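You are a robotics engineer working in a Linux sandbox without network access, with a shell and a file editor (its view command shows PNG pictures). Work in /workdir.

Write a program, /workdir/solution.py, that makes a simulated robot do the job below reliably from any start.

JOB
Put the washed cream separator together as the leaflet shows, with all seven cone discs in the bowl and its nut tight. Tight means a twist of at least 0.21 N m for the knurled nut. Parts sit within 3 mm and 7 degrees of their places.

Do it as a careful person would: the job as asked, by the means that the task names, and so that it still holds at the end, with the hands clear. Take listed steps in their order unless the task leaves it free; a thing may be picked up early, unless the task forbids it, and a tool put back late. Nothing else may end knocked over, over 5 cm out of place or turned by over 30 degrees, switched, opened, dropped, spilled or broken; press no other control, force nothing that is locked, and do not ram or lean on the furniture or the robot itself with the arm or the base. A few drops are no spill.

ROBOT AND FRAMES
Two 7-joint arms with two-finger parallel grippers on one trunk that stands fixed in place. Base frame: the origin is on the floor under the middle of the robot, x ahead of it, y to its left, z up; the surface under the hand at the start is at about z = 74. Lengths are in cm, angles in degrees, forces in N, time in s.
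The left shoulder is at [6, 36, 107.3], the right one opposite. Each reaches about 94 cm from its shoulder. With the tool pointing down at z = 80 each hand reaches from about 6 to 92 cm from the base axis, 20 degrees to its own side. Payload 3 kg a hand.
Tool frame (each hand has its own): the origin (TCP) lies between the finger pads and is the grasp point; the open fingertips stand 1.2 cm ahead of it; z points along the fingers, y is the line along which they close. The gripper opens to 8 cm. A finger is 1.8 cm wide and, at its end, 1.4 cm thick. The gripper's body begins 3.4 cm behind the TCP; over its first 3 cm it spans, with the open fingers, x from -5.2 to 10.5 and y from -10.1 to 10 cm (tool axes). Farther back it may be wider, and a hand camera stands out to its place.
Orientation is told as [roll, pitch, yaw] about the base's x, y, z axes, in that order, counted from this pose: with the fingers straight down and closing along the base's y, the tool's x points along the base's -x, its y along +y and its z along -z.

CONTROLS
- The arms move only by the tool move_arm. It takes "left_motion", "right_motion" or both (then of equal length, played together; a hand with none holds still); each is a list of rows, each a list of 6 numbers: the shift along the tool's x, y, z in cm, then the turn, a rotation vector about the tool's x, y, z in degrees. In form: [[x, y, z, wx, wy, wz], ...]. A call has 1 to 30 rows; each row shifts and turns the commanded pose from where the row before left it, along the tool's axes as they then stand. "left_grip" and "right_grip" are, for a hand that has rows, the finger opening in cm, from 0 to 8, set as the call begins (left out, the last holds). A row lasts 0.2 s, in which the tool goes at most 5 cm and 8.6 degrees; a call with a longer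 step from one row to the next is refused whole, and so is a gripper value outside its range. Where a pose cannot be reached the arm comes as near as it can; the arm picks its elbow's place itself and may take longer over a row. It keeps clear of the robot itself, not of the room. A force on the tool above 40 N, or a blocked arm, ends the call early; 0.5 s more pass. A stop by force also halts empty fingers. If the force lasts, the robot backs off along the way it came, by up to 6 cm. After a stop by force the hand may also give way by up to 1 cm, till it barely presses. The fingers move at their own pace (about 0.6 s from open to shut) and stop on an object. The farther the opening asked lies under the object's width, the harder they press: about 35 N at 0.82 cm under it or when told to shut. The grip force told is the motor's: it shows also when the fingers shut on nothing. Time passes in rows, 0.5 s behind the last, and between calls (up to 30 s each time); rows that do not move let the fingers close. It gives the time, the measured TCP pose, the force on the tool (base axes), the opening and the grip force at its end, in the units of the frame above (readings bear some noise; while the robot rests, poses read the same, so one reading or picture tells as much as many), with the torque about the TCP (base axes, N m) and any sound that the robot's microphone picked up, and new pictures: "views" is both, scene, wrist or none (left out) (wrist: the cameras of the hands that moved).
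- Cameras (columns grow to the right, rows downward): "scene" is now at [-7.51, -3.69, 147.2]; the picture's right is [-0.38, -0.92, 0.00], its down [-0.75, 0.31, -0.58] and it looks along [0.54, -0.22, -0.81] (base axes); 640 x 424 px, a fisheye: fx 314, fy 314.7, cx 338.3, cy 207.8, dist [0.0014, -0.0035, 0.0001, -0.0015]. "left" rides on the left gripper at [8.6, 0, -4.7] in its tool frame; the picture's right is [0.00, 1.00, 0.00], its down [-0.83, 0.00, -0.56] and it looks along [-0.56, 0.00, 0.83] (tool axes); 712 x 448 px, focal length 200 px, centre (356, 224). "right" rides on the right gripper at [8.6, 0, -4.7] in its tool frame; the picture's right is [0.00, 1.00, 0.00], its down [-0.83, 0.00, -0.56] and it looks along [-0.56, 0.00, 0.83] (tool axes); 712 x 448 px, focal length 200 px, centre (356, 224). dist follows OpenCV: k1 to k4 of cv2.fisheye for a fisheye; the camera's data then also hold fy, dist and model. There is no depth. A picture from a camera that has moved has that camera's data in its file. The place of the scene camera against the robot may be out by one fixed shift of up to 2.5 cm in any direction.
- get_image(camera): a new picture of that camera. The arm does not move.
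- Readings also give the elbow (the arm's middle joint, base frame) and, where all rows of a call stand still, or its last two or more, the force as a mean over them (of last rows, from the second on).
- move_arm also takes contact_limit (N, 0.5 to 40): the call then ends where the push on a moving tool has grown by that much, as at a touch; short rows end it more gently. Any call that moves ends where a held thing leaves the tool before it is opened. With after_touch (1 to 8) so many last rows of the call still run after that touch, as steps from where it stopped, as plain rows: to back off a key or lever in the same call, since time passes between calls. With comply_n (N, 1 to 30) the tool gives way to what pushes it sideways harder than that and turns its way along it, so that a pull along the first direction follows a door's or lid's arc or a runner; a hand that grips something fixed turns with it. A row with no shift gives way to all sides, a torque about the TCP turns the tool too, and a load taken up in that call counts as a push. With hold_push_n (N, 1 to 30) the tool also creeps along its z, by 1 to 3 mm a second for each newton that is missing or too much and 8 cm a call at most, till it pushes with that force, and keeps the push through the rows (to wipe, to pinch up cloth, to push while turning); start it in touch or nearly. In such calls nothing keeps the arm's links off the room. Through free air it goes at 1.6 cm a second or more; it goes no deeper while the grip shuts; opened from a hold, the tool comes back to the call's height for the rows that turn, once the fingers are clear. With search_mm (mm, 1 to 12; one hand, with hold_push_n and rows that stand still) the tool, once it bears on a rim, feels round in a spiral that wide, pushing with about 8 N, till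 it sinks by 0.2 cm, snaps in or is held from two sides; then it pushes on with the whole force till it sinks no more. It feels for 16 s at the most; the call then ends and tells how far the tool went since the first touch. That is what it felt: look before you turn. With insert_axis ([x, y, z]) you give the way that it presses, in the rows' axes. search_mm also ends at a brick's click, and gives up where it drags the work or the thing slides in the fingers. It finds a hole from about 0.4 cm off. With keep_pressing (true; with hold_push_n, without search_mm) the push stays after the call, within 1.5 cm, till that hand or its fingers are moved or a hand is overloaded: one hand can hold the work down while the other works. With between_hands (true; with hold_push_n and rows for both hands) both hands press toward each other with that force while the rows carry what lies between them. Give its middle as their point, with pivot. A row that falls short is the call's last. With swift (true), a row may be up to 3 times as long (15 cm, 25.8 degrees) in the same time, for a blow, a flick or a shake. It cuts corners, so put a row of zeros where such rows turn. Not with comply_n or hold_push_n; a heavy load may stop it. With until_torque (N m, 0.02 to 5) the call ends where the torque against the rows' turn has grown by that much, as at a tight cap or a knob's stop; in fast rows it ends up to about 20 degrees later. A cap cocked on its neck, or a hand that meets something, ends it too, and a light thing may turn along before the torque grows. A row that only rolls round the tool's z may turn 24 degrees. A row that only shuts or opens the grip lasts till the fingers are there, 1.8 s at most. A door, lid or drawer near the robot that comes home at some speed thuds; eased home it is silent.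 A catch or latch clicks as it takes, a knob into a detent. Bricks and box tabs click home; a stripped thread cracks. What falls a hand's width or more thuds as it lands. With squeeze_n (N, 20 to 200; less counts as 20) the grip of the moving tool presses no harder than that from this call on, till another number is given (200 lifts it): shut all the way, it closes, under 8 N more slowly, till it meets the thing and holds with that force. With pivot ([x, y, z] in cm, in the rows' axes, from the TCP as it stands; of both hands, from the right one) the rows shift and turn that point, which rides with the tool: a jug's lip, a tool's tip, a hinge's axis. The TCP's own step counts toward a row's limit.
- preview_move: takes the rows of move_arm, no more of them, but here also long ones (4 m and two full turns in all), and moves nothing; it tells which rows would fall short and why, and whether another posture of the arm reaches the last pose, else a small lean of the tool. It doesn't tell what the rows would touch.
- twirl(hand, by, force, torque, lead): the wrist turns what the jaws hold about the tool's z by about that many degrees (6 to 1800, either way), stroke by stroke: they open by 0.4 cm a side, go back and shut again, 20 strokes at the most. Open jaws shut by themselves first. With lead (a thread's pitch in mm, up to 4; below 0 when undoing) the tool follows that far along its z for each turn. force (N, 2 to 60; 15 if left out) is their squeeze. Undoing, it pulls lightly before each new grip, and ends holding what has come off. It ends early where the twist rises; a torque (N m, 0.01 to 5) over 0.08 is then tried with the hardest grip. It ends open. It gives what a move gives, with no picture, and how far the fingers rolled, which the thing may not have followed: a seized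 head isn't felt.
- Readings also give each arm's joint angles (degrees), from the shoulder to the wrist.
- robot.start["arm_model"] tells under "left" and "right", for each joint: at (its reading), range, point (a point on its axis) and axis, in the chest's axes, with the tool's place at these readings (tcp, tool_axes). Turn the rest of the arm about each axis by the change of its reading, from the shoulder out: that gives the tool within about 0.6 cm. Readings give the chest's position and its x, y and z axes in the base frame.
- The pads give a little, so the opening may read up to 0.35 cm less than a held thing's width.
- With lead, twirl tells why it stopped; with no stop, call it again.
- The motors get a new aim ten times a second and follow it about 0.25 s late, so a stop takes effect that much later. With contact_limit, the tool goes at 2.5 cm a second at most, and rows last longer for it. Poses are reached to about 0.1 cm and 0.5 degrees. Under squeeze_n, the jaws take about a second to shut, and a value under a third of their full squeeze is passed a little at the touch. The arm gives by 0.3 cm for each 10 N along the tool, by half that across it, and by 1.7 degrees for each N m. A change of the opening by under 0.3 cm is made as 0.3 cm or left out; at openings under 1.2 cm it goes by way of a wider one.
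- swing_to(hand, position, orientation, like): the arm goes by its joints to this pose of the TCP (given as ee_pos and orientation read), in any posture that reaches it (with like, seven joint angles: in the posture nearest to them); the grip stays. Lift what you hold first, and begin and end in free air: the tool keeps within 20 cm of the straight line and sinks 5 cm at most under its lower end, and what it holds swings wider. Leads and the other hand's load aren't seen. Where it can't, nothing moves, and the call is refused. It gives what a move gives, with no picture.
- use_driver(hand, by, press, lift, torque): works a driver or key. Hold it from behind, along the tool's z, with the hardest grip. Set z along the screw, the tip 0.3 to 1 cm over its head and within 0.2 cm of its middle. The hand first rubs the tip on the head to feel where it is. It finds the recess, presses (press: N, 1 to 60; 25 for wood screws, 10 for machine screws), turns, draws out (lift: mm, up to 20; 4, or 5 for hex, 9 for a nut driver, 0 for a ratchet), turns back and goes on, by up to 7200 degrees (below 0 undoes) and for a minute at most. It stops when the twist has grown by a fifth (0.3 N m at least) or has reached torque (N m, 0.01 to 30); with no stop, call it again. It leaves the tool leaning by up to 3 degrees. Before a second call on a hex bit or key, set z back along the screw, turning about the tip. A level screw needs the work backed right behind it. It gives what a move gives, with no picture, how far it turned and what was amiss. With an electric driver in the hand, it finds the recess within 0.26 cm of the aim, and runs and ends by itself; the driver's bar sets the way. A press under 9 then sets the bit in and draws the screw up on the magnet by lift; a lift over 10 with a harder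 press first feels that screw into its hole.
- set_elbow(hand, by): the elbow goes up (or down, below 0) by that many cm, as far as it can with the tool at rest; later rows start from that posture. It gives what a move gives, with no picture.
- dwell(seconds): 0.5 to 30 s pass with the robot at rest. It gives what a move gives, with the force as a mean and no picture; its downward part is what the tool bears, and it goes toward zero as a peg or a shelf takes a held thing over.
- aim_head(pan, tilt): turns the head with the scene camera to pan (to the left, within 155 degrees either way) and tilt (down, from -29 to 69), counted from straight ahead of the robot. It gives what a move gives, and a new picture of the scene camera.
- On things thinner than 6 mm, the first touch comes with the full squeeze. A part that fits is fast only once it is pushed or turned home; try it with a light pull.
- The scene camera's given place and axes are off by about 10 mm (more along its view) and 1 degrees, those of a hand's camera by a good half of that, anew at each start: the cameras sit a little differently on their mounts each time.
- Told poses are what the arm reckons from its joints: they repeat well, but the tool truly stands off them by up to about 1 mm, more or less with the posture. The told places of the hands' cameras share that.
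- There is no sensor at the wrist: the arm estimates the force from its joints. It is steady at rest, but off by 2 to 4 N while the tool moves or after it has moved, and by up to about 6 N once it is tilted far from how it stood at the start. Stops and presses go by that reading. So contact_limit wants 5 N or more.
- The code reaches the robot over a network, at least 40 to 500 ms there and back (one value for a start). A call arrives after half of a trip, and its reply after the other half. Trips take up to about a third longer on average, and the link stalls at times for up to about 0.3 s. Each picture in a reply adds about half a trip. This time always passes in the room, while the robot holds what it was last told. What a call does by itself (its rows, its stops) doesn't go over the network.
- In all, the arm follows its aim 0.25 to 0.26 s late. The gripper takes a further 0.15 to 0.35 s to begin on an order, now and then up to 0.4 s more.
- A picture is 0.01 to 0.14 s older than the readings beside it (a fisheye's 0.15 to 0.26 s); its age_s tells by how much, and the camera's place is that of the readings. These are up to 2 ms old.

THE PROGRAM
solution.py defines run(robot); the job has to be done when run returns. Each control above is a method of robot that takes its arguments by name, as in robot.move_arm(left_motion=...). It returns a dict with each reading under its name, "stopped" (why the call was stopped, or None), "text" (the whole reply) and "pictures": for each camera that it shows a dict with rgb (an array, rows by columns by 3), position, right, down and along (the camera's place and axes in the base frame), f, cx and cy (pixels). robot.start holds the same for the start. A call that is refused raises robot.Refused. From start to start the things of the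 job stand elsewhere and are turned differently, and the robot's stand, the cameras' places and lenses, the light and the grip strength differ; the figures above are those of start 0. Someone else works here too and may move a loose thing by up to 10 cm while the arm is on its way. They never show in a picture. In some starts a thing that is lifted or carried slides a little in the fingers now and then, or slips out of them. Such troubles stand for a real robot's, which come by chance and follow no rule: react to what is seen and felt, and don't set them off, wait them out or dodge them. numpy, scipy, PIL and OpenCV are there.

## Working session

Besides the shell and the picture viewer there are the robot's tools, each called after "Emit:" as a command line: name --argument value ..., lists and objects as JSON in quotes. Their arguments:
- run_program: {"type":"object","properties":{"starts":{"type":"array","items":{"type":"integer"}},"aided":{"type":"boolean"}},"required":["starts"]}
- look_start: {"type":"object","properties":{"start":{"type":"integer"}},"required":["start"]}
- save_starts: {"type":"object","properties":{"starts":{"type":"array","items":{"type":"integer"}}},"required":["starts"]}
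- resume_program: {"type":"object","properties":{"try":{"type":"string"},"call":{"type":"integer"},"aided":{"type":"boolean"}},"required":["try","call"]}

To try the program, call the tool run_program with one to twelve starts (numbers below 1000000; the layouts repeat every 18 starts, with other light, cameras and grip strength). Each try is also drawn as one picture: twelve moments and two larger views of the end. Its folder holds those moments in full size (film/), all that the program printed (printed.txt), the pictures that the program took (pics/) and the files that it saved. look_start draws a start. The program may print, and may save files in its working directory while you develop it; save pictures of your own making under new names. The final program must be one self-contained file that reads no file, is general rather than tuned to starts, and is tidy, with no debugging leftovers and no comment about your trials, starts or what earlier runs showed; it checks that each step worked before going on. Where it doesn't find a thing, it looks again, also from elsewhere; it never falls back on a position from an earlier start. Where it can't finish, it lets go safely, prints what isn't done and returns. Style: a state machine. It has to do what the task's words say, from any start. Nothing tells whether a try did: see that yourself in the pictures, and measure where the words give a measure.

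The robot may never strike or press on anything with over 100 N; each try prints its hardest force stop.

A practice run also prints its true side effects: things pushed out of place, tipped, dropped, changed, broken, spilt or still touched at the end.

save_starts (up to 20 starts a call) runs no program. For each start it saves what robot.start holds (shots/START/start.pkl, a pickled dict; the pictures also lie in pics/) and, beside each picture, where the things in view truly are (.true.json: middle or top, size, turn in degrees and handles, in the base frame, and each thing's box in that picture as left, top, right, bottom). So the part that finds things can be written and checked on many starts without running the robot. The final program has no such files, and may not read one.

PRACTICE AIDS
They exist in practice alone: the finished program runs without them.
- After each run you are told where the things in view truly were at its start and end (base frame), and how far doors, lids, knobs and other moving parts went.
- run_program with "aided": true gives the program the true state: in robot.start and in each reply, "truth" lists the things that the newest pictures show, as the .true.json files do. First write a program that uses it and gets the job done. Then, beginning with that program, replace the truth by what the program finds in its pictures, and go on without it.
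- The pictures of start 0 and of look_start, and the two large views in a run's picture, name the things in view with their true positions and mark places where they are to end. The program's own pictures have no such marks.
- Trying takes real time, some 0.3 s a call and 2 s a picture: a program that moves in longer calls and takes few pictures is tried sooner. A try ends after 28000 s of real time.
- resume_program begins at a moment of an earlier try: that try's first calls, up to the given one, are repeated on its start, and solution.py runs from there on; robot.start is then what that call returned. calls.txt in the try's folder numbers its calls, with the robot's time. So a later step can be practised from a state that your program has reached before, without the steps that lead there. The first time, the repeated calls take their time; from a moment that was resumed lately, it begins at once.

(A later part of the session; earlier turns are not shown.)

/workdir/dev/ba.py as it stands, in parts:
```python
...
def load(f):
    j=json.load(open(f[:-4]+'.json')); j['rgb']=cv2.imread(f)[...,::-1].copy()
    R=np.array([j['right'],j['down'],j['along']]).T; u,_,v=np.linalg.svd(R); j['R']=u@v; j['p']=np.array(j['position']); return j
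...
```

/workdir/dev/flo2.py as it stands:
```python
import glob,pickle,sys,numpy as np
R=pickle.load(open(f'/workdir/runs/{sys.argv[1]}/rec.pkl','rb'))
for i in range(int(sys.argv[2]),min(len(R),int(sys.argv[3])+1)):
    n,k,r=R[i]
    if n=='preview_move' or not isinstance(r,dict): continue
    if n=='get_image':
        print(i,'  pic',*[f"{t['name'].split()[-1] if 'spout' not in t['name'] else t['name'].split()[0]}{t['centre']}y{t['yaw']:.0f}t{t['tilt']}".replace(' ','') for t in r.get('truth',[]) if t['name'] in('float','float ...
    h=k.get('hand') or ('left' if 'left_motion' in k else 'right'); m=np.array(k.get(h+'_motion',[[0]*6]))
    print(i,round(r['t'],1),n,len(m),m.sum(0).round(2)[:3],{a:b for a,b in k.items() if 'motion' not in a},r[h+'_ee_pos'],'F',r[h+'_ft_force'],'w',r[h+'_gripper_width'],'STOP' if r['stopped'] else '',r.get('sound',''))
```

```bash
cd /workdir; python3 dev/flo2.py 049_start125 160 177 | cut -c1-170; python3 - <<'E'
import glob,pickle,numpy as np
N={'milk spout':'milk','cream spout':'cream','float chamber':'cham','float':'float','milk vat':'vat'}
tot=0
for f in sorted(glob.glob('/workdir/runs/0*/rec.pkl')):
    R=pickle.load(open(f,'rb')); last={}; t=0; tp=0; near=False; calls=[]
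    for i,(n,k,r) in enumerate(R):
        if not isinstance(r,dict): continue
        if 't' in r:
            t=r['t']; pos=[np.array(r[h+'_ee_pos']) for h in('left','right')]; calls.append(i)
            now='milk' in last and any(np.hypot(*(p-last['milk'][:3])[:2])<14 and p[2]<max(v[2] for v in last.values())+7 for p in pos); near|=now
        if r.get('truth') and r.get('pictures'):
            T={N[x['name']]:np.r_[x['centre'],x['yaw']/12] for x in r['truth'] if x['name'] in N and abs(x['centre'][2]-{'milk':82.7,'cream':87.1,'cham':90.3,'float':90.6,'vat':94.4}[N[x['name']]])<.25}
            d={k:(T[k]-last[k]).round(1) for k in T if k in last and abs(T[k]-last[k]).max()>.15}
            if len(T)>1 and not near: tot+=t-tp
            if d and not near: print(f.split('/')[3],i,calls[:1],round(t-tp,1),list(T),d)
            last=T; tp=t; near=now; calls=[]
print('untouched seconds',tot)
E
```

```text
160 306.2 move_arm 6 [-0.01 -0.03  2.99] {'contact_limit': 7.0} [64.0, 22.5, 82.04] F [0.2, 0.6, 0.1] w 3.97  
161 307.7 move_arm 1 [0. 0. 0.] {'squeeze_n': 200, 'left_grip': 0.0} [64.0, 22.5, 82.06] F [0.3, 0.6, 0.1] w 1.67  
162 313.1 move_arm 23 [ -5.22 -29.95 -23.96] {} [55.89, -6.85, 106.12] F [1.1, 1.6, -0.1] w 1.67  
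163   pic cream[54.2,-8.8,87.1]y-135t0 chamber[56.0,-7.0,90.3]y-126t0 float[55.9,-7.0,90.5]y-167t0 vat[55.9,-7.0,94.4]y99t0
164   pic cream[54.2,-8.8,87.1]y-135t0 chamber[56.0,-7.0,90.3]y-126t0 float[55.9,-7.0,90.5]y-167t0 vat[55.9,-7.0,94.4]y99t0
165 314.9 move_arm 1 [-0.11 -0.21  0.  ] {} [55.93, -7.09, 106.09] F [1.9, 1.2, -0.7] w 1.67  
166   pic cream[54.2,-8.8,87.1]y-135t0 chamber[56.0,-7.0,90.3]y-126t0 float[55.9,-7.0,90.5]y-167t0 vat[55.9,-7.0,94.4]y99t0
167 317.6 move_arm 9 [ 0.03 -0.08  4.16] {'contact_limit': 7.0} [55.81, -7.07, 101.93] F [1.3, 0.7, 0.7] w 1.67  
168   pic cream[54.2,-8.8,87.1]y-135t0 chamber[56.0,-7.0,90.3]y-126t0 float[55.9,-7.0,90.5]y-167t0 vat[55.9,-7.0,94.4]y99t0
169   pic cream[54.2,-8.8,87.1]y-135t0 chamber[56.0,-7.0,90.3]y-126t0 float[55.9,-7.0,90.5]y-167t0 vat[55.9,-7.0,94.4]y99t0
170 319.7 move_arm 2 [-0.05  0.02  0.82] {'contact_limit': 7.0} [55.82, -7.07, 101.11] F [1.5, 0.0, -0.2] w 1.67  
171   pic cream[54.2,-8.8,87.1]y-135t0 chamber[56.0,-7.0,90.3]y-126t0 float[55.9,-7.0,90.5]y-167t0 vat[55.9,-7.0,94.4]y99t0
172 322.3 move_arm 16 [-0.06 -0.    2.35] {'contact_limit': 6} [55.87, -7.15, 100.36] F [1.5, 0.4, 0.1] w 1.67 STOP 
173   pic cream[54.2,-8.8,87.1]y-135t0 chamber[56.0,-7.0,90.3]y-126t0 float[55.9,-7.0,90.5]y-167t0 vat[55.9,-7.0,94.4]y98t0
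174   pic cream[54.2,-8.8,87.1]y-135t0 chamber[56.0,-7.0,90.3]y-126t0 float[55.9,-7.0,90.5]y-167t0 vat[55.9,-7.0,94.4]y98t0
175 326.4 move_arm 12 [-0.01 -0.01  1.45] {'contact_limit': 31} [55.92, -7.13, 99.14] F [1.8, -0.4, 5.5] w 1.67  
176   pic cream[54.3,-9.0,87.1]y-134t0 chamber[56.0,-7.3,90.3]y-126t0 float[56.5,-7.7,90.7]y-166t6 vat[56.0,-7.1,94.4]y99t0
177   pic cream[54.3,-9.0,87.1]y-134t0 chamber[56.0,-7.3,90.3]y-126t0 float[56.5,-7.7,90.7]y-166t6 vat[56.0,-7.1,94.4]y99t0
049_start113 259 [258] 1.4 ['cream', 'cham', 'float'] {'float': array([-0.2,  0.1,  0. ,  0. ])}
049_start113 288 [286] 2.8 ['cream', 'cham', 'float'] {'float': array([ 0.2, -0.1,  0. , -0.1])}
049_start113 335 [333] 4.1 ['cream', 'cham', 'float'] {'cham': array([ 0. ,  0.1, -0.2,  0. ])}
049_start113 337 [336] 3.0 ['cream', 'cham', 'float'] {'float': array([ 0.2, -0.2, -0.1,  0. ])}
050_start125 161 [145] 22.7 ['milk', 'cream', 'cham'] {'milk': array([-0.1, -0.3, -0.2,  0. ])}
untouched seconds 5671.0999999999885
```

```bash
cd /workdir; ls; ls src dev; cat build.sh; wc -l src/*.py; ls runs | tail -30
```

```text
build.sh
dev
pics
runs
shots
solution.py
src
start0
tab.py
dev:
arm_data.py
ba.py
cal_truth.py
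crop.py
drops.py
dump.py
ed.py
finds
fit0.py
fits
flo.py
flo2.py
flo3.py
flo4.py
grab.py
grab2.py
hook.py
lib0.py
mont.py
mounts.pkl
odd.py
old
pushes.pkl
rec.py
replay.py
rerun.py
s1.pkl
scene0.pkl
scene1.pkl
scene10.pkl
scene11.pkl
scene12.pkl
scene13.pkl
scene14.pkl
scene15.pkl
scene16.pkl
scene17.pkl
scene2.pkl
scene3.pkl
scene4.pkl
scene5.pkl
scene6.pkl
scene7.pkl
scene8.pkl
scene9.pkl
snaps
stop
t1.py
t2.py
t3.py
t4.py
t_fall.py
t_plan.py
t_ring.py
t_scene.py
t_search.py
t_stop.py
t_up.py
tour.py
tour_bowl.py
tw.py
unused.py
use.py
verify.py
vis0.py
x_drop.py
x_fall.py
x_flat.py
x_float.py
x_float2.py
x_float3.py
x_hit.py
x_nut.py
x_p0.py
x_p1.py
x_p2.py
x_p3.py
x_push.py
x_ring.py
x_stop.py

src:
a_geometry.py
b_shapes.py
c_vision.py
d_scene.py
e_plan.py
f_arms.py
g_job.py
#!/bin/bash
cd /workdir; cat src/[a-z]_*.py > solution.py; [ "$1" = final ] || cat dev/hook.py $2 >> solution.py; python3 -c "import solution"
   128 src/a_geometry.py
   194 src/b_shapes.py
   331 src/c_vision.py
   377 src/d_scene.py
   375 src/e_plan.py
   207 src/f_arms.py
   595 src/g_job.py
  2207 total
042_start123
042_start125
042_start126
042_start131
042_start15
043_start125
044_start125
045_start125
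046_start125
047_start125
048_start125
049_start11
049_start112
049_start113
049_start114
049_start116
049_start125
049_start131
049_start15
050_start113
050_start125
050_start15
051_start125
052_start125
053_start125
054_start125
055_start125
056_start125
057_start125
058_start125
```

```bash
cd /workdir; cat src/f_arms.py
```

```text
# ---------------------------------------------------------------------------- the arms

STILL = [0.0] * 6
# An arm that presses down springs away from its shoulder by this share of its give.
SPRING_LEAN = 0.14
# Tours of the cameras over the table: the near and the far line, and a shift to the left.
TOURS = ((44, 62, 0), (52, 58, -10), (38, 55, 6))


def yaw_of(tool):
    return Pose(R=tool.R @ FINGERS_DOWN).yaw


def between(start, end, yaw_change=0.0, step=4.0):
    """Poses that lead from one pose to another: straight, turning about the vertical."""
    (yaw0, tilt0), (yaw1, tilt1) = ((yaw_of(pose), lean(-pose.R[:, 2])) for pose in (start, end))
    yaw = yaw_change + wrap(yaw1 - yaw0 - yaw_change)
    count = int(max(length(end.p - start.p) / step, (abs(yaw) + length(tilt1 - tilt0)) / 8)) + 1
    return [Pose(start.p + share * (end.p - start.p),
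                 attitude(yaw0 + share * yaw, tilt0 + share * (tilt1 - tilt0)))
            for share in np.arange(1, count + 1) / count]


def rows_of(poses):
    steps = [a.inverse() @ b for a, b in zip(poses, poses[1:])]
    return [[*map(float, step.p), *map(float, turn_vector(step.R))] for step in steps]


class Arms:
    """The robot's controls, in terms of poses in the base frame."""

    def __init__(self, robot, scene):
        self.robot, self.scene, self.reading = robot, scene, robot.start
        self.mounts = {hand: Offset([0.8] * 3 + [0.5] * 3) for hand in HANDS}
        self.side_steps = itertools.cycle((-20, 0, 20))

    def tool(self, hand):
        angles = Rotation.from_euler("xyz", self.reading[hand + "_orientation"], degrees=True)
        return Pose(self.reading[hand + "_ee_pos"], angles.as_matrix() @ FINGERS_DOWN)

    def opening(self, hand):
        return self.reading[hand + "_gripper_width"]

    def view(self, hand, reply=None):
        reply = reply or self.robot.get_image(camera=hand)
        return View(reply["pictures"][hand], self.mounts[hand], self.opening(hand))

    def send(self, hand, rows, grip=None, **options):
        """Play rows on one hand; tells why they were stopped, if they were."""
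        if grip is not None:
            options[hand + "_grip"] = float(grip)
        for first in range(0, len(rows), 30):
            options[hand + "_motion"] = rows[first:first + 30]
            self.reading = self.robot.move_arm(**options)
            if self.reading["stopped"]:
                break
        return self.reading["stopped"]

    def follow(self, hand, path, **options):
        return self.send(hand, rows_of([self.tool(hand)] + path), **options)

    def go(self, hand, pose, step=4.0, **options):
        return self.follow(hand, between(self.tool(hand), pose, step=step), **options)

    def rise(self, hand, height, **options):
        return self.go(hand, self.tool(hand).shifted(height * UP), step=2.0, **options)

    def feel(self, hand, pose, force=7.0, step=0.5):
        """Go to a pose until something is touched; tells how far from it the tool ended."""
        self.go(hand, pose, step, contact_limit=force)
        return length(self.tool(hand).p - pose.p)

    def force(self, hand):
        return np.array(self.reading[hand + "_ft_force"])

    def bear_down(self, hand, depth, most):
        """Push straight down until the tool has sunk by a depth and stands, then ease off."""
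        aim = start = self.tool(hand)
        rest, sunk, aside = self.force(hand), 0, np.zeros(3)
        inward = SPRING_LEAN * unit((shoulder(hand) - start.p) * [1, 1, 0])
        for drop in np.arange(0.2, depth + 2, 0.18):
            path = [aim, start.shifted(aside + (drop - sunk) * inward - drop * UP)]
            aim = path[-1]
            if self.send(hand, rows_of(path[:1] + between(*path, step=0.12))):
                return
            before, sunk = sunk, start.p[2] - self.tool(hand).p[2]
            push = self.force(hand) - rest
            if push[2] > most or depth - 0.2 < sunk < before + 0.03:
                break
            aside += 0.012 * ramp(push[2], 5, 15) * push * [1, 1, 0]
        eased = start.shifted(aside - (sunk + 0.1) * UP)
        self.send(hand, rows_of([aim] + between(aim, eased, step=0.12)))

    def fingers(self, hand, opening, **options):
        self.send(hand, [STILL], opening, **options)
        return self.opening(hand)

    def twirl(self, hand, **options):
        """Turn what is between the fingers; tells whether the torque was reached."""
        self.reading = self.robot.twirl(hand=hand, **options)
        return "torque asked" in (self.reading["stopped"] or "")

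    def twist(self, hand):
        return self.reading[hand + "_wrist_torque"][2]

    def try_twist(self, hand, torque, grip):
        """Grip and turn clockwise in small steps, up to a torque; gives the most that was felt."""
        gripped = abs(self.fingers(hand, 0, squeeze_n=200) - grip.width) < 0.4
        twists = [self.twist(hand)]
        while gripped and len(twists) < 10 and twists[-1] - twists[0] < torque:
            self.send(hand, [[0, 0, 0, 0, 0, 1.2]] * 4)
            twists.append(self.twist(hand))
        self.fingers(hand, grip.after)
        return max(twists) - max(twists[0], self.twist(hand))

    def yaw_change(self, hand, start, end):
        """About how far to turn between two poses so that the wrist keeps within its range."""
        ends = np.array([start.p, end.p])
        roll = posture(hand, ends, np.array([start.R, end.R])).roll
        if length(start.p - self.tool(hand).p) < 0.01:
            roll[0] = SIDE[hand] * self.reading[hand + "_joint angles"][6]
        return np.diff(roll + bearing(ends - shoulder(hand)))[0]

    def turn_to(self, hand, pose):
        tool = self.tool(hand)
        self.follow(hand, between(tool, pose, self.yaw_change(hand, tool, pose)))

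    def route(self, hand, start, end, load=None):
        """A path that rises only as far as the hand and its load need to clear everything."""
        yaw_change = self.yaw_change(hand, start, end)
        balls = [BODY_BALLS, finger_balls(self.opening(hand))]
        if load:
            balls.append(balls_of(Thing(load.kind, start.inverse() @ load.pose)))
        else:
            balls += [finger_balls(2), finger_balls(8)]
        columns = self.scene.columns(self.scene.others(load))
        columns = [row for row in columns if row[-1] < WALL_TOP]
        for height in min(start.p[2], end.p[2]) + np.arange(40):
            above = [pose.at_height(max(height, pose.p[2])) for pose in (start, end)]
            dense = above[:1] + between(*above, yaw_change, step=1.5)
            p, R = np.array([pose.p for pose in dense]), np.array([pose.R for pose in dense])
            swept = np.hstack([carried(np.vstack(balls), p, R), posture(hand, p, R).balls])
            if min(clearance(swept, columns).min(), over_table(swept).min()) > 1.3 or height > 116:
                break
        step = 3.0 if load else 4.5
        return (between(start, above[0], step=2.5) + between(*above, yaw_change, step)
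                + above[1:] + between(above[1], end, step=2.5))

    def reaches(self, hand, path):
        """Whether the robot itself expects to follow a path."""
        rows = rows_of([self.tool(hand)] + [path[i] for i in thin_out(path, 30)])
        try:
            reply = self.robot.preview_move(**{hand + "_motion": rows})
        except self.robot.Refused:
            return False
        return "every row is in reach" in reply["text"]

    def travel(self, hand, pose, load=None, grip=None):
        """Go to a pose by a clear route; tells whether the tool got there."""
        stopped = self.follow(hand, self.route(hand, self.tool(hand), pose, load), grip=grip)
        return not stopped and self.tool(hand).is_near(pose, 1.5, 4)

    def park(self, hand):
        """Take a hand out of the other's way, keeping it off the wall."""
        y = np.clip(self.scene.drive.pose.p[1] + 48, 32, 46) if hand == "left" else -46
        rest = Pose([32, y, 108], attitude(0))
        if length(self.tool(hand).p - rest.p) > 3:
            self.travel(hand, rest)

    def look_at(self, hand, target, distances, yaw):
        """A view of a target from about a yaw, as a list of one or, if out of reach, none."""
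        self.park(OTHER[hand])
        for pose in viewpoints(self.scene, hand, target, distances, yaw + span(30, 15)):
            if self.reaches(hand, self.route(hand, self.tool(hand), pose)):
                self.travel(hand, pose, grip=8)
                return [self.view(hand)]
        return []

    def look_round(self, target, distances):
        """Views of a target from three sides, which are not those of the time before."""
        views, yaws = [], np.array([75, 0, -75, -150]) + next(self.side_steps)
        for hand in sorted(HANDS, key=lambda hand: length(target - shoulder(hand))):
            for yaw in yaws * SIDE[hand] + bearing(target - shoulder(hand)):
                if len(views) < 3:
                    views += self.look_at(hand, target, distances, yaw)
        return views

    def look_over_table(self, near, far, shift):
        """Views of the whole table."""
        if self.scene.drive:
            for hand in sorted(HANDS, key=lambda hand: -self.tool(hand).p[0]):
                self.park(hand)
        return [view for x, pitch, y in ((near, 20, 28), (near, 20, 4), (far, 3, 4), (far, 3, 28))
                for view in self.look_with_both(x, (y + shift, y + shift - 50), pitch, 108)]

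    def look_with_both(self, x, ys, pitch, height):
        """Views from both cameras, side by side high over the table."""
        R, rows = attitude(0, [0, pitch, 0]), {}
        for hand, y in zip(HANDS, ys):
            tool = self.tool(hand)
            rows[hand] = rows_of([tool] + between(tool, Pose([x, y, height] - R @ LENS.p, R)))
        count = max(map(len, rows.values())) + 1
        self.reading = self.robot.move_arm(views="wrist", **{
            hand + "_motion": (rows[hand] + [STILL] * count)[:count] for hand in HANDS})
        return [self.view(hand, self.reading) for hand in HANDS]
```

```bash
cd /workdir; sed -n 1,330p src/g_job.py
```

```text
# ---------------------------------------------------------------------------- the job

NAMES = {"base": "bowl base", "ring": "rubber ring", "disc": "cone disc", "neck": "necked disc",
         "hood": "bowl hood", "nut": "knurled nut", "milk": "milk spout", "cream": "cream spout",
         "chamber": "float chamber", "float": "float", "vat": "milk vat", "stopper": "stopper"}
# How far above its seat a part begins to go onto what carries it.
ENTRY = {"base": 1.5, "milk": 0.7, "cream": 0.7, "chamber": 0.7, "float": 0.4, "vat": 0.7,
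         "stopper": 1.55}
NUT_THREAD, NUT_LEAD_MM, NUT_TORQUE = 0.85, 1.5, 0.21
# Level shifts, in the tool's axes, by which a part feels for its seat.
DABS = sorted(lattice(span(0.26, 0.13), span(0.14, 0.14), [0]), key=lambda shift: abs(shift).sum())
SHAKE = [[x, 0, z, 0, 0, 0] for x, z in ((0, 0), (0, 0), (0.3, -0.6), (-0.6, 0), (0.3, 0.6))]
MOST_ATTEMPTS = 12


class GiveUp(Exception):
    """The job can't go on."""


def is_seated(thing, seat):
    """Whether a thing is seen at a seat, well within what the job allows."""
    miss = thing.pose.p - seat.p
    turned = abs(wrap(thing.pose.yaw - seat.yaw)) if thing.kind in SPOUT_YAW else 0
    sure = 1.6 * SEEN if thing.kind == "ring" else SEEN
    return (thing.score > sure and abs(miss[2]) < 0.25 and max(thing.pose.tilt, turned) < 4.5
            and length(miss[:2]) < (0.22 if thing.kind == "float" else 0.4))


class Job:
    """The state machine: each state is a method that returns the next one."""

    def __init__(self, robot):
        self.scene = Scene()
        self.arms = Arms(robot, self.scene)
        self.hand = HANDS[0]
        self.part = self.plan = self.hold = None
        self.holding = self.nut_tight = self.sees_vat = False
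        self.tried, self.set_aside, self.looked_again = [], [], []

    @property
    def step(self):
        return len(self.scene.stack)

    @property
    def seat(self):
        return self.scene.seat(self.step)

    @property
    def tool(self):
        return self.arms.tool(self.hand)

    def run(self):
        state = self.survey
        try:
            while state:
                state = state()
        except (GiveUp, self.arms.robot.Refused) as reason:
            self.give_up(reason)

    # ------------------------------------------------------------------ finding everything

    def survey(self):
        """State: look over the table, calibrate the cameras by the drive and find everything."""
        arms, scene = self.arms, self.scene
        views = [arms.view(hand, arms.reading) for hand in HANDS]
        for tour in TOURS:
            views += arms.look_over_table(*tour)
            if not scene.drive and scene.find_drive(views):
                views += self.look_round_drive(views)
            if scene.drive and scene.find_parts(views):
                for _ in range(2):
                    scene.calibrate(views)
                scene.find_furniture(views)
                return self.choose
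        raise GiveUp("not found: " + ", ".join(NAMES[kind] for kind in scene.missing()))

    def look_round_drive(self, views):
        """Views of the drive from all sides, which tell how the cameras sit on the hands."""
        arms, scene, close = self.arms, self.scene, []
        for hand in HANDS:
            for yaw in np.array([50, -30, -110, -190]) * SIDE[hand]:
                close += arms.look_at(hand, scene.drive.pose(5 * UP), [23], yaw)
        for own in by_camera(views + close):
            scene.drive = Thing("drive", find_mount(own, scene.drive))
            adjust(own, [scene.drive], (4, 3, 2), offsets=[own[0].mount, scene.drive.offset])
        scene.calibrate(views + close)
        return close

    # ------------------------------------------------------------------ taking a part

    def choose(self):
        """State: choose the part to move next, and how."""
        if self.step == len(STEPS):
            return self.finish
        for self.part, self.plan in self.options():
            if self.reachable(self.plan):
                self.count_attempt(self.plan.hand, self.plan.pick)
                return self.approach
        self.part = self.loose_parts(self.step)[0]
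        if self.step in self.looked_again:
            raise GiveUp(f"there is no way to take the {NAMES[self.part.kind]}")
        self.looked_again.append(self.step)
        return self.find

    def count_attempt(self, hand, pose):
        self.hand = hand
        self.tried.append(pose)
        if len(self.tried) > MOST_ATTEMPTS:
            raise GiveUp(f"the {NAMES[self.part.kind]} would not go into its place")

    def options(self):
        """Parts with their plans: first those that the growing stack would shut in."""
        scene = self.scene
        for step in range(self.step + 1, len(STEPS)):
            for part in self.loose_parts(step):
                beside = length(part.pose.p - scene.drive.pose.p) < 24
                if beside and part.kind not in (*RACK_HEIGHT, *self.set_aside):
                    self.set_aside.append(part.kind)
                    planner = Planner(scene, part)
                    if planner.cost_at_step(step, part.pose) > AWKWARD:
                        yield from ((part, plan) for plan in planner.detours(step)[:6])
        parts = self.loose_parts(self.step)
        parts = [part for part in parts if scene.on_stack(part.pose)] or parts
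        direct = [(part, plan) for part in parts
                  for plan in Planner(scene, part).transfers(self.seat)]
        direct.sort(key=lambda option: self.cost_of(option[1]))
        yield from (option for option in direct[:8] if self.cost_of(option[1]) < 1.5 * AWKWARD)
        for part in parts:
            plans = sorted(Planner(scene, part).detours(self.step), key=self.cost_of)
            yield from ((part, plan) for plan in plans)
        fallen = [part for part in parts if part.pose.tilt > FALLEN]
        yield from ((part, plan) for part in fallen for plan in Planner(scene, part).turnovers())
        yield from direct
        yield from ((part, plan) for part in fallen for plan in Planner(scene, part).relays())

    def cost_of(self, plan):
        """A plan's cost: less for the hand at work, more for a grip that has been tried."""
        tried = sum(3 * plan.pick.is_near(pose, 1.5, 6) + 2.5 * plan.pick.is_near(pose, 1.2, 181)
                    for pose in self.tried)
        return plan.cost - 2 * (plan.hand == self.hand) + tried

    def loose_parts(self, step):
        return [part for part in self.scene.loose if part.kind == STEPS[step][0]]

    def reachable(self, plan):
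        arms, hand = self.arms, plan.hand
        arms.park(OTHER[hand])
        path = arms.route(hand, arms.tool(hand), plan.pick.shifted(8 * UP)) + [plan.pick] * 2
        path += arms.route(hand, plan.pick, plan.place, self.part)
        return arms.reaches(hand, path)

    def approach(self):
        """State: go over the part and see whether it and its neighbours still lie there."""
        arms, scene, plan = self.arms, self.scene, self.plan
        if not arms.travel(self.hand, plan.pick.shifted(8 * UP), grip=plan.grip.before):
            return self.choose
        views = [arms.view(self.hand)]
        if self.part.kind == "base" or self.part.pose.tilt > 3:
            arms.feel(self.hand, plan.pick.shifted(5 * UP) @ Pose([0, 1.5, 0]))
            views.append(arms.view(self.hand))
        found = refit(views, self.part, 0.9, scene.others(self.part))
        if found.score < SEEN:
            return self.find
        self.replace_part(found)
        gone = scene.vanished(views[0], scene.loose)
        if gone and len(self.tried) < MOST_ATTEMPTS / 3:
            self.part = gone[0]
            return self.find
        return self.grasp

    def replace_part(self, part):
        self.scene.loose[self.scene.loose.index(self.part)] = part
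        self.part = part

    def grasp(self):
        """State: go down round the part and grip it; beside a flat one, down to the table."""
        arms, hand, grip, part = self.arms, self.hand, self.plan.grip, self.part
        pick = part.pose @ self.plan.hold
        back = unit(UP - pick.R[2, 1] * pick.R[:, 1])
        blocked = max(0, self.scene.ground(pick.p) - lowest_tip(pick, grip.before))
        arms.feel(hand, pick.shifted((3 + blocked) * back))
        if blocked:
            arms.feel(hand, pick.shifted((0.4 + blocked) * back))
            short = arms.feel(hand, pick.shifted((blocked - 0.4) * back), 5, step=0.1) - 0.4
        else:
            short = arms.feel(hand, pick)
            if short > 0.25:
                short = arms.feel(hand, pick)
        if short < 0.45:
            squeeze = 25 if part.kind in ("disc", "neck", "float") else 200
            arms.fingers(hand, 2.6 if grip.style == "inside" else 0, squeeze_n=squeeze)
            self.hold = part.pose.inverse() @ self.tool
            self.holding = self.feels_part()
            if self.holding:
                return self.carry
            arms.fingers(hand, grip.before)
        arms.rise(hand, 8)
        return self.choose if len(self.tried) < 2 else self.find

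    def feels_part(self):
        """Whether the opening fits the part; a thin wall feels much like nothing at all."""
        return abs(self.arms.opening(self.hand) - self.plan.grip.width) < 0.4

    # ------------------------------------------------------------------ putting it in place

    def goal(self):
        """Where the part in hand has to end, turned as it hangs now unless it is a spout."""
        goal = self.seat if self.scene.on_stack(self.plan.goal) else self.plan.goal
        if self.part.kind in SPOUT_YAW:
            return goal
        return goal @ Pose(R=spin((goal.inverse() @ self.plan.place @ self.hold.inverse()).yaw))

    def held_pose(self):
        return self.tool @ self.hold.inverse()

    def foot(self):
        return self.held_pose().p[2]

    def carry(self):
        """State: bring the part over its place and measure how it sits in the fingers."""
        top = self.plan.goal.p[2] + (2 if self.part.kind == "stopper" else 1)
        if self.scene.on_stack(self.plan.goal):
            top = max([TABLE + 7.5] + [t.pose.p[2] + t.shape.height for t in self.scene.stack])
        for _ in range(3):
            over = self.goal().at_height(top + 1.5) @ self.hold
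            arrived = self.arms.travel(self.hand, over, self.part)
            if not self.measure_hold():
                return self.lost
            if arrived:
                return self.lower if self.scene.on_stack(self.plan.goal) else self.set_by
        return self.put_down

    def measure_hold(self):
        """Measure the part in the fingers, against the stack; tells whether it is there."""
        arms, scene, tool = self.arms, self.scene, self.tool
        self.replace_part(Thing(self.part.kind, self.held_pose()))
        if self.plan.tips:
            return self.feels_part()
        view = arms.view(self.hand)
        if scene.on_stack(self.part.pose):
            scene.register(view)
            if self.part.kind == "stopper":
                self.sees_vat = scene.refit_top(view)
        held = refit_held([view], self.part, tool, scene.others(self.part))
        felt = self.feels_part() and arms.opening(self.hand) > 0.06
        if held.score > (SEEN / 2 if felt else SEEN) and self.feels_part():
            self.hold = held.pose.inverse() @ tool
            self.replace_part(held)
            return True
        return felt

    def set_by(self):
        """State: lower the part onto a spot beside the stack."""
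        arms, hand, goal = self.arms, self.hand, self.goal()
        arms.go(hand, goal.at_height(self.foot()) @ self.hold, step=1)
        if self.plan.goal is not self.scene.holder or not self.dab(DABS, 0.6):
            arms.feel(hand, goal.shifted(-0.4 * UP) @ self.hold, step=0.3)
        if self.plan.tips:
            self.tip_over()
        return self.release

    def tip_over(self):
        """Press the part's edge on the table and swing it over that edge, between the pads."""
        tool, pose = self.tool, self.held_pose()
        edge = self.part.shape.lowest(pose)
        axis = -np.sign(tool.R[:, 1] @ lean(pose.R[:, 2])) * tool.R[:, 1]
        ahead, path = self.plan.grip.depth * UP, []
        for angle in np.linspace(0, pose.tilt - 40, 25):
            pinch = edge + turn(angle * axis) @ (tool(ahead) - edge) - 0.18 * UP
            path.append(Pose(pinch, turn(-angle / 3 * axis) @ tool.R) @ Pose(-ahead))
        self.arms.follow(self.hand, path, contact_limit=22)

    def lower(self):
        """State: lower the part into its place, by touch; measure again if it won't go in."""
        for _ in range(3):
            done = self.set_on() if self.part.kind in ENTRY else self.thread_on()
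            if done or not self.feels_part():
                return self.release
            self.arms.rise(self.hand, 1.5)
            if not self.measure_hold():
                return self.lost
        return self.put_down

    def thread_on(self):
        """Lower a part of the bowl over the post, as far as the hand can follow it."""
        arms, hand, kind = self.arms, self.hand, self.part.kind
        arms.feel(hand, self.goal().at_height(POST_TOP + 0.6) @ self.hold)
        end = release_pose(kind, self.goal().shifted(-0.5 * UP), self.hold)
        arms.feel(hand, end @ self.hold, step=0.2 if kind == "nut" else 0.5)
        return self.foot() < max(self.seat.p[2], end.p[2]) + (0.2 if kind == "nut" else 0.3)

    def set_on(self):
        """Lower a part to just over its seat, measure it once more and set it home."""
        arms, hand, kind = self.arms, self.hand, self.part.kind
        if self.foot() > self.seat.p[2] + ENTRY[kind] + 2.5:
            arms.go(hand, self.goal().at_height(self.foot()) @ self.hold, step=1)
            arms.feel(hand, self.goal().shifted((ENTRY[kind] + 1.2) * UP) @ self.hold)
            if not self.measure_hold():
                return False
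        if kind == "stopper":
            entered = self.sees_vat and self.dab(DABS, 1.3) and self.sees_in_outlet(0.6, 1.4)
            return entered and self.push_stopper()
        if kind == "base":
            return self.dab(NO_SHIFT, 0.3) or self.turn_onto_spindle()
        if kind == "float":
            return self.dab(DABS[:7], 0.3, depth=-0.12)
        return self.dab(DABS[:7], 0.25, forces=(6, 10))

    def dab(self, shifts, height, forces=(6,), depth=0.4):
        """Touch down at spots round the goal; tells whether the part sank to a height over it."""
        arms, hand = self.arms, self.hand
        for shift in shifts @ spin(yaw_of(self.tool)).T:
            aim = self.goal().shifted(shift)
            above = aim.shifted((ENTRY[self.part.kind] + 0.4) * UP)
            if self.foot() < above.p[2]:
                arms.rise(hand, above.p[2] - self.foot())
            arms.feel(hand, above @ self.hold)
            for force in forces:
                arms.feel(hand, aim.shifted(-depth * UP) @ self.hold, force, step=0.15)
                if self.foot() < aim.p[2] + height:
                    return True
        return False

    def sees_in_outlet(self, aside, height):
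        """Whether the stopper's tip is seen no farther than this beside and over its seat."""
        held = self.measure_hold()
        miss = self.held_pose().p - self.seat.p
        return held and self.sees_vat and length(miss[:2]) < aside and miss[2] < height

    def push_stopper(self):
```

```bash
cd /workdir; sed -n 330,600p src/g_job.py
```

```text
    def push_stopper(self):
        """Push the stopper into the outlet and centre the vat by it; tells whether it has taken."""
        self.arms.bear_down(self.hand, self.foot() - self.seat.p[2], 27)
        if not self.sees_in_outlet(1.1, 0.95):
            return False
        vat = self.scene.stack[-1].pose
        aside = (vat.p - self.scene.drive.pose.p) * [1, 1, 0]
        if length(aside) > 0.12:
            shift = -min(0.2, length(aside) - 0.03) * unit(aside)
            self.arms.go(self.hand, self.tool.shifted(shift), step=0.05)
            self.scene.stack[-1] = Thing("vat", vat.shifted(shift))
        return True

    def turn_onto_spindle(self):
        """Turn the bowl base under a light push until its square socket drops on."""
        arms, hand = self.arms, self.hand
        for change in [6] * 8 + [-6] * 16:
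            tool, axis = self.tool, Pose(self.held_pose().p)
            path = [axis @ Pose(R=spin(change * share)) @ axis.inverse() @ tool
                    for share in (1 / 3, 2 / 3, 1, 1)]
            arms.follow(hand, path, hold_push_n=6, insert_axis=(-tool.R[2]).tolist())
            if self.foot() < self.seat.p[2] + 0.8:
                arms.feel(hand, self.tool.shifted(-1.2 * UP), 9, step=0.2)
                break
        return self.foot() < self.seat.p[2] + 0.3

    def let_go(self):
        """Work the fingers until their opening shows them free, and lift the hand clear."""
        arms, hand, grip = self.arms, self.hand, self.plan.grip
        opening = grip.after
        if grip.style == "inside":
            opening = 3.2 if self.scene.on_stack(self.tool) and self.shed_ring() else 1.3
        for _ in range(3):
            if abs(arms.fingers(hand, opening) - opening) < 0.25 and not arms.reading["stopped"]:
                break
        self.holding = False
        arms.rise(hand, 6, grip=opening)

    def shed_ring(self):
        """Shake the ring off beside the post, else go above the post; tells whether it is off."""
        for rows in ([STILL] * 3, SHAKE, SHAKE):
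            self.arms.send(self.hand, rows, self.plan.grip.after)
            if self.arms.fingers(self.hand, 3.2) > 2.95:
                return True
        self.arms.go(self.hand, self.tool.at_height(POST_TOP + 1.6), step=1)
        return False

    def release(self):
        """State: open the fingers and lift the hand clear."""
        self.replace_part(Thing(self.part.kind, self.goal()))
        self.let_go()
        if self.scene.on_stack(self.plan.goal):
            return self.check
        return self.choose if self.plan.goal.tilt < 3 else self.find

    def views_of(self, thing):
        """Ever more views of a thing on the stack: from where the hand is, then from two sides."""
        arms, views = self.arms, []
        for yaw in (None, 20, -100):
            for view in ([arms.view(self.hand)] if yaw is None else
                         arms.look_at(self.hand, thing.middle, [19, 23], yaw * SIDE[self.hand])):
                self.scene.register(view)
                views.append(view)
                yield views

    def look_at_seat(self, seat):
        """The part as it is seen at a seat; if in doubt, from other sides too."""
        expected = found = Thing(self.part.kind, seat)
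        for views in self.views_of(expected):
            found = refit_seated(views, expected, self.scene.others(self.part))
            if is_seated(found, seat):
                break
        return found

    def check(self):
        """State: see whether the part sits in its place."""
        found = self.look_at_seat(self.seat)
        if not is_seated(found, self.seat):
            return self.find
        self.replace_part(found)
        return self.tighten if found.kind == "nut" else self.accept

    def accept(self):
        """State: count the part as one of the stack."""
        kind, seat = self.part.kind, self.seat
        if kind in CASINGS:
            seat = Pose(self.part.pose.at_height(seat.p[2]).p, seat.R)
        self.scene.loose.remove(self.part)
        self.scene.stack.append(Thing(kind, seat.shifted(-NUT_THREAD * (kind == "nut") * UP)))
        self.tried = []
        return self.inspect

    def inspect(self):
        """State: see that the later parts haven't turned the spouts."""
        casings = [thing for thing in self.scene.stack if thing.kind in CASINGS]
        if len(casings) < 2:
            return self.choose
        for views in self.views_of(casings[-1]):
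            turns = [spout_turn(views, casings[i], casings[i + 1:]) for i in range(2)]
            if all(abs(angle) < 5 for angle in turns):
                break
        for spout, angle in zip(casings, turns):
            if abs(angle) >= 5:
                self.part, seat = spout, spout.pose
                spout.pose = seat @ Pose(R=spin(angle))
                self.turn_spout(seat)
                spout.pose = seat
                return self.inspect
        return self.choose

    def turn_spout(self, seat):
        """Turn a spout of the stack back to its seat, by the end of its channel."""
        start = self.part.pose
        grip = GRIPS[self.part.kind][0]._replace(radius=9.7, depth=0.2, width=1.9)
        plans = Planner(self.scene, self.part, [grip]).transfers(seat)
        yaws = wrap(seat.yaw - start.yaw) * np.linspace(0, 1, 25)
        if not self.guide(plans, [start @ Pose(R=spin(yaw)) for yaw in yaws]):
            raise GiveUp(f"the {NAMES[self.part.kind]} is turned out of its place")

    def guide(self, plans, poses):
        """Lead the part through poses in a loose grip; tells whether any plan was in reach."""
        arms = self.arms
        plan = next(filter(self.reachable, sorted(plans, key=self.cost_of)), None)
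        if not plan:
            return False
        self.count_attempt(plan.hand, plan.pick)
        arms.travel(plan.hand, plan.pick @ Pose(-6 * UP), grip=plan.grip.before)
        if arms.feel(plan.hand, plan.pick) < 0.45:
            arms.fingers(plan.hand, plan.grip.width)
            arms.follow(plan.hand, [pose @ plan.hold for pose in poses], contact_limit=8)
            arms.fingers(plan.hand, plan.grip.after)
        arms.go(plan.hand, self.tool @ Pose(-6 * UP), step=2)
        return True

    # ------------------------------------------------------------------ the nut

    def tighten(self):
        """State: screw the nut down until the wrist feels the torque, and see that it is down."""
        arms, home = self.arms, self.seat.shifted(-NUT_THREAD * UP)
        self.replace_part(Thing("nut", self.seat))
        for self.plan in Planner(self.scene, self.part).transfers(self.seat, [0]):
            if self.reachable(self.plan):
                break
        self.count_attempt(self.plan.hand, self.plan.pick)
        arms.travel(self.hand, self.plan.pick.shifted(3 * UP), grip=self.plan.grip.before)
        arms.feel(self.hand, self.plan.pick.shifted(2 * UP))
        self.nut_tight = any(self.screw(home, rounds) for rounds in (3, 1))
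        arms.rise(self.hand, 6)
        if not is_seated(self.look_at_seat(home), home):
            return self.find
        return self.accept if self.nut_tight or len(self.tried) > 2 else self.tighten

    def screw(self, home, rounds):
        """Run the nut down, then turn it with the hardest grip; tells whether it was felt tight."""
        arms, hand, tight = self.arms, self.hand, False
        while rounds and not tight:
            arms.feel(hand, Pose(home.p + 1.9 * UP, attitude(yaw_of(self.tool))))
            tight = arms.twirl(hand, by=850, force=35, torque=1.5 * NUT_TORQUE, lead=NUT_LEAD_MM)
            rounds -= 1
        for _ in range(4):
            arms.rise(hand, 2)
            arms.turn_to(hand, Pose(home.p + 3.5 * UP, self.plan.pick.R))
            arms.feel(hand, Pose(home.p + 1.5 * UP, self.plan.pick.R))
            if arms.try_twist(hand, 2 * NUT_TORQUE, self.plan.grip) > 1.1 * NUT_TORQUE or tight:
                return True
        return False

    # ------------------------------------------------------------------ when things go wrong

    def put_down(self):
        """State: choose a free spot for the part in hand, so as to take it afresh."""
        arms, hand = self.arms, self.hand
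        self.count_attempt(hand, self.plan.pick)
        for plan in Planner(self.scene, self.part).set_downs(self.plan, self.hold):
            if arms.reaches(hand, arms.route(hand, self.tool, plan.place, self.part)):
                self.plan = plan
                return self.carry
        raise GiveUp(f"there is no free spot for the {NAMES[self.part.kind]}")

    def lost(self):
        """State: the part has left the fingers."""
        self.let_go()
        return self.find

    def find(self):
        """State: look for a part that is not where it was believed to be."""
        arms, scene, kind = self.arms, self.scene, self.part.kind
        scene.loose.remove(self.part)
        spot = self.part.pose.at_height(TABLE + 2).p
        hints = [Thing(kind, self.seat).middle] if scene.on_stack(self.part.pose) else []
        nearby = arms.look_round((hints + [spot])[0], [30, 36])
        for tour in (None, *TOURS):
            views = nearby + (arms.look_over_table(*tour) if tour else [])
            area = scene.table_area() if tour else [(x - 18, x + 18) for x in spot[:2]]
            for middle in itertools.chain(hints, scene.sightings(views, kind, area)):
                close = nearest_views(arms.look_round(middle, [20, 24, 30]) + views, middle, 3)
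                self.part = fit_anyhow(close, kind, middle, scene.things)
                if len(close) > 1 and self.part.score > 1.25 * SEEN and not scene.knows(self.part):
                    scene.loose.append(self.part)
                    return self.judge
        raise GiveUp(f"the {NAMES[kind]} is not to be found")

    def judge(self):
        """State: decide what to do with a part that has been found again."""
        part = self.part
        if part.kind != STEPS[self.step][0]:
            return self.choose
        if is_seated(part, self.seat):
            return self.tighten if part.kind == "nut" else self.accept
        aside, above = length((part.pose.p - self.seat.p)[:2]), part.pose.p[2] - self.seat.p[2]
        if part.kind == "nut" and aside < 0.4 and above < 0:
            return self.tighten
        if part.kind in THREADED and aside < 2 and part.pose.tilt < 50:
            return self.recentre if part.kind == "ring" and aside > 0.5 else self.press
        if part.kind == "stopper" and aside < 0.4 and part.pose.tilt < 12:
            return self.press
        return self.choose

    def recentre(self):
        """State: lift a ring that hangs askew on the base's cone, and let it drop on the axis."""
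        lifted = self.part.pose.shifted(1.1 * UP)
        inward = (self.seat.p - self.part.middle) * [1, 1, 0]
        poses = [lifted.shifted(share * inward) for share in np.linspace(0, 1, 8)]
        plans = Planner(self.scene, self.part, [RING_PINCH]).shifts(poses[-1])
        return self.check if self.guide(plans, poses) else self.press

    def press(self):
        """State: with shut fingers, press down a part that has stuck above its seat."""
        arms, stopper = self.arms, self.part.kind == "stopper"
        for hand, pose in Planner(self.scene, self.part).presses():
            arms.park(OTHER[hand])
            if arms.reaches(hand, arms.route(hand, arms.tool(hand), pose)):
                self.count_attempt(hand, pose)
                depth = self.part.pose.p[2] - self.seat.p[2] + 1.3
                arms.travel(hand, pose.shifted(5 * UP), grip=0)
                arms.feel(hand, pose.shifted(0.7 * UP))
                arms.feel(hand, pose.shifted(-depth * UP), 32 if stopper else 8, step=0.15)
                arms.rise(hand, 8, grip=5)
                return self.check
        return self.choose

    # ------------------------------------------------------------------ the end

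    def finish(self):
        """State: take both hands away."""
        for hand in (self.hand, OTHER[self.hand]):
            self.arms.park(hand)
        if self.step == len(STEPS):
            nut = "and its nut is tight" if self.nut_tight else "but its nut was not felt tight"
            print(f"The separator is put together, {nut}.")

    def give_up(self, reason):
        """Put back what is in the hand, take the hands away and tell what is left to do."""
        with contextlib.suppress(self.arms.robot.Refused):
            if self.holding:
                self.arms.travel(self.hand, self.plan.pick.shifted(4 * UP), self.part)
                self.arms.feel(self.hand, self.tool.at_height(TABLE))
                self.let_go()
            if self.scene.drive:
                self.finish()
        left = ", ".join(NAMES[kind] for kind, _ in STEPS[self.step:])
        print(f"Stopped: {reason}. Not done: {left}.")


def run(robot):
    Job(robot).run()
```

```bash
cd /workdir; cat dev/x_push.py dev/x_p0.py dev/x_p1.py dev/x_p3.py; cat dev/flo2.py; python3 dev/flo2.py runs/049_start125 165 180 2>&1 | cut -c1-330 | head -60
```

```text
SHOW={'milk spout':'milk','cream spout':'cream','float chamber':'cham','float':'FLOAT','milk vat':'vat','vat stopper':'stop'}
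def peek(A,h,tag=''):
    r=A.robot.get_image(camera=h); R=A.reading
    s=' '.join(f"{SHOW[t['name']]}{t['centre']}{t['yaw']:.0f}/{t['tilt']}".replace(' ','') for t in r.get('truth',[]) if t['name'] in SHOW).split()
    new=[x for x in s if x not in DEV.get('peek',[])]; DEV['peek']=s
    log('@',tag,R[h+'_ee_pos'],'F',R[h+'_ft_force'],'STOP' if R['stopped'] else '',R.get('sound',''),*new)
_run=run
def run(robot):
    if robot.start.get('t',1)==0: return _run(robot)
    A=Arms(robot,None); A.reading=robot.dwell(seconds=0.5); h=min(HANDS,key=lambda h:A.tool(h).p[2]); DEV['echo']=1
    peek(A,h,'start'); experiment(A,h)
def experiment(A,h):
    for i in range(14):
        A.send(h,[[*map(float,A.tool(h).R.T@(-.1*UP)),0,0,0]]*2); peek(A,h,'down')
        if A.reading[h+'_ft_force'][2]>30 or A.reading['stopped']: break
    for i in range(8):
        A.send(h,[[*map(float,A.tool(h).R.T@(.1*UP)),0,0,0]]*2); peek(A,h,'up')
        if A.reading[h+'_ft_force'][2]<3: break
    A.fingers(h,3.2); peek(A,h,'open'); A.rise(h,6); peek(A,h,'risen')
_survey=Job.survey
def _x(J):
    _survey(J); J.set_aside=[k for k in ('hood','nut')]; del STEPS[1:12]
    return J.choose
Job.survey=_x
_send=Arms.send
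def _s(A,h,rows,grip=None,**k):
    x=_send(A,h,rows,grip,**k); J=DEV.get('job')
    if J and J.step>=5 and length((A.tool(h).p-J.scene.drive.pose.p)[:2])<9 and DEV.get('truth'): peek(A,h,f"#{len(REC)-1} {DEV['state']} {k.get('contact_limit','')}")
    return x
Arms.send=_s
def dz(A,h,d,n=1,**k): return A.send(h,[[*map(float,A.tool(h).R.T@(d*UP)),0,0,0]]*n,**k)
def st(A,h): R=A.reading; return f"{R[h+'_ee_pos'][2]:.2f}/{R[h+'_ft_force'][2]:.0f}"+('S' if R['stopped'] else '')
def ch(A,h):
    r=A.robot.get_image(camera=h); out=''
    for t in r['truth']:
        if t['name'] in SHOW:
            v=np.r_[t['centre'],t['yaw']/10,t['tilt']/10]; o=DEV.get(t['name'])
            if o is None or abs(v-o).max()>.15: out+=f" {SHOW[t['name']]}{t['centre']}{t['yaw']:.0f}/{t['tilt']}".replace(', ',','); DEV[t['name']]=v
    return out

def full(A,h,tag=''):
    R=A.reading; print(tag,R[h+'_ee_pos'],R[h+'_ft_force'],R[h+'_wrist_torque'][:2],*[l for l in R['text'].split('\n') if not l.startswith(('t:','left','right','chest','head'))],ch(A,h))
def run(robot):
    rng=np.random.default_rng(); A=Arms(robot,None); A.reading=robot.dwell(seconds=.5+rng.random()*.2); h='left'; ch(A,h)
    A.send(h,[[*map(float,rng.uniform(-.02,.02,2)),0,0,0,0]])
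    if rng.random()<.4:
        A.follow(h,[A.tool(h).shifted((d-1.2)*UP) for d in (1.2,.8,.4,0,-.4,-.7,-.95,-1.15,-1.25,-1.25,-.75,-.25)],contact_limit=31); print('OLD',st(A,h),ch(A,h))
    else: _bd(A,h,1.2,27); print('NEW',st(A,h),ch(A,h))
    A.fingers(h,3.2); print(ch(A,h))
Arms.send=_send
_bd=Arms.bear_down
def _b(A,h,*a):
    peek(A,h,'before'); ch(A,h); P0,F0=A.tool(h).p,A.force(h); e=unit((P0-shoulder(h))*[1,1,0]); B=np.array([e,np.cross(UP,e)*SIDE[h],UP]); out=[]; n0=len(REC)-1
    def s(A,h,*a,**k):
        x=_send(A,h,*a,**k); c=' '.join(w for w in ch(A,h).split() if not w.startswith('stop')); F=B@(A.force(h)-F0)
        log('push',B@(A.tool(h).p-P0),F.round(1),c); out.append(f'{F[0]:.0f},{F[1]:.0f},{F[2]:.0f}'+(' JOLT '+c if c else '')); return x
    Arms.send=s; _bd(A,h,*a); Arms.send=_send; peek(A,h,'after'); print('#%d'%n0,'depth %.2f'%a[0],B@(A.tool(h).p-P0),*out)
Arms.bear_down=_b
import glob,pickle,sys,numpy as np
R=pickle.load(open(f'/workdir/runs/{sys.argv[1]}/rec.pkl','rb'))
for i in range(int(sys.argv[2]),min(len(R),int(sys.argv[3])+1)):
    n,k,r=R[i]
    if n=='preview_move' or not isinstance(r,dict): continue
    if n=='get_image':
        print(i,'  pic',*[f"{t['name'].split()[-1] if 'spout' not in t['name'] else t['name'].split()[0]}{t['centre']}y{t['yaw']:.0f}t{t['tilt']}".replace(' ','') for t in r.get('truth',[]) if t['name'] in('float','float chamber','milk vat','vat stopper','cream spout')]); continue
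    h=k.get('hand') or ('left' if 'left_motion' in k else 'right'); m=np.array(k.get(h+'_motion',[[0]*6]))
    print(i,round(r['t'],1),n,len(m),m.sum(0).round(2)[:3],{a:b for a,b in k.items() if 'motion' not in a},r[h+'_ee_pos'],'F',r[h+'_ft_force'],'w',r[h+'_gripper_width'],'STOP' if r['stopped'] else '',r.get('sound',''))
Traceback (most recent call last):
  File "/workdir/dev/flo2.py", line 2, in <module>
    R=pickle.load(open(f'/workdir/runs/{sys.argv[1]}/rec.pkl','rb'))
                  ~~~~^^^^^^^^^^^^^^^^^^^^^^^^^^^^^^^^^^^^^^^^^^^^^
FileNotFoundError: [Errno 2] No such file or directory: '/workdir/runs/runs/049_start125/rec.pkl'
```

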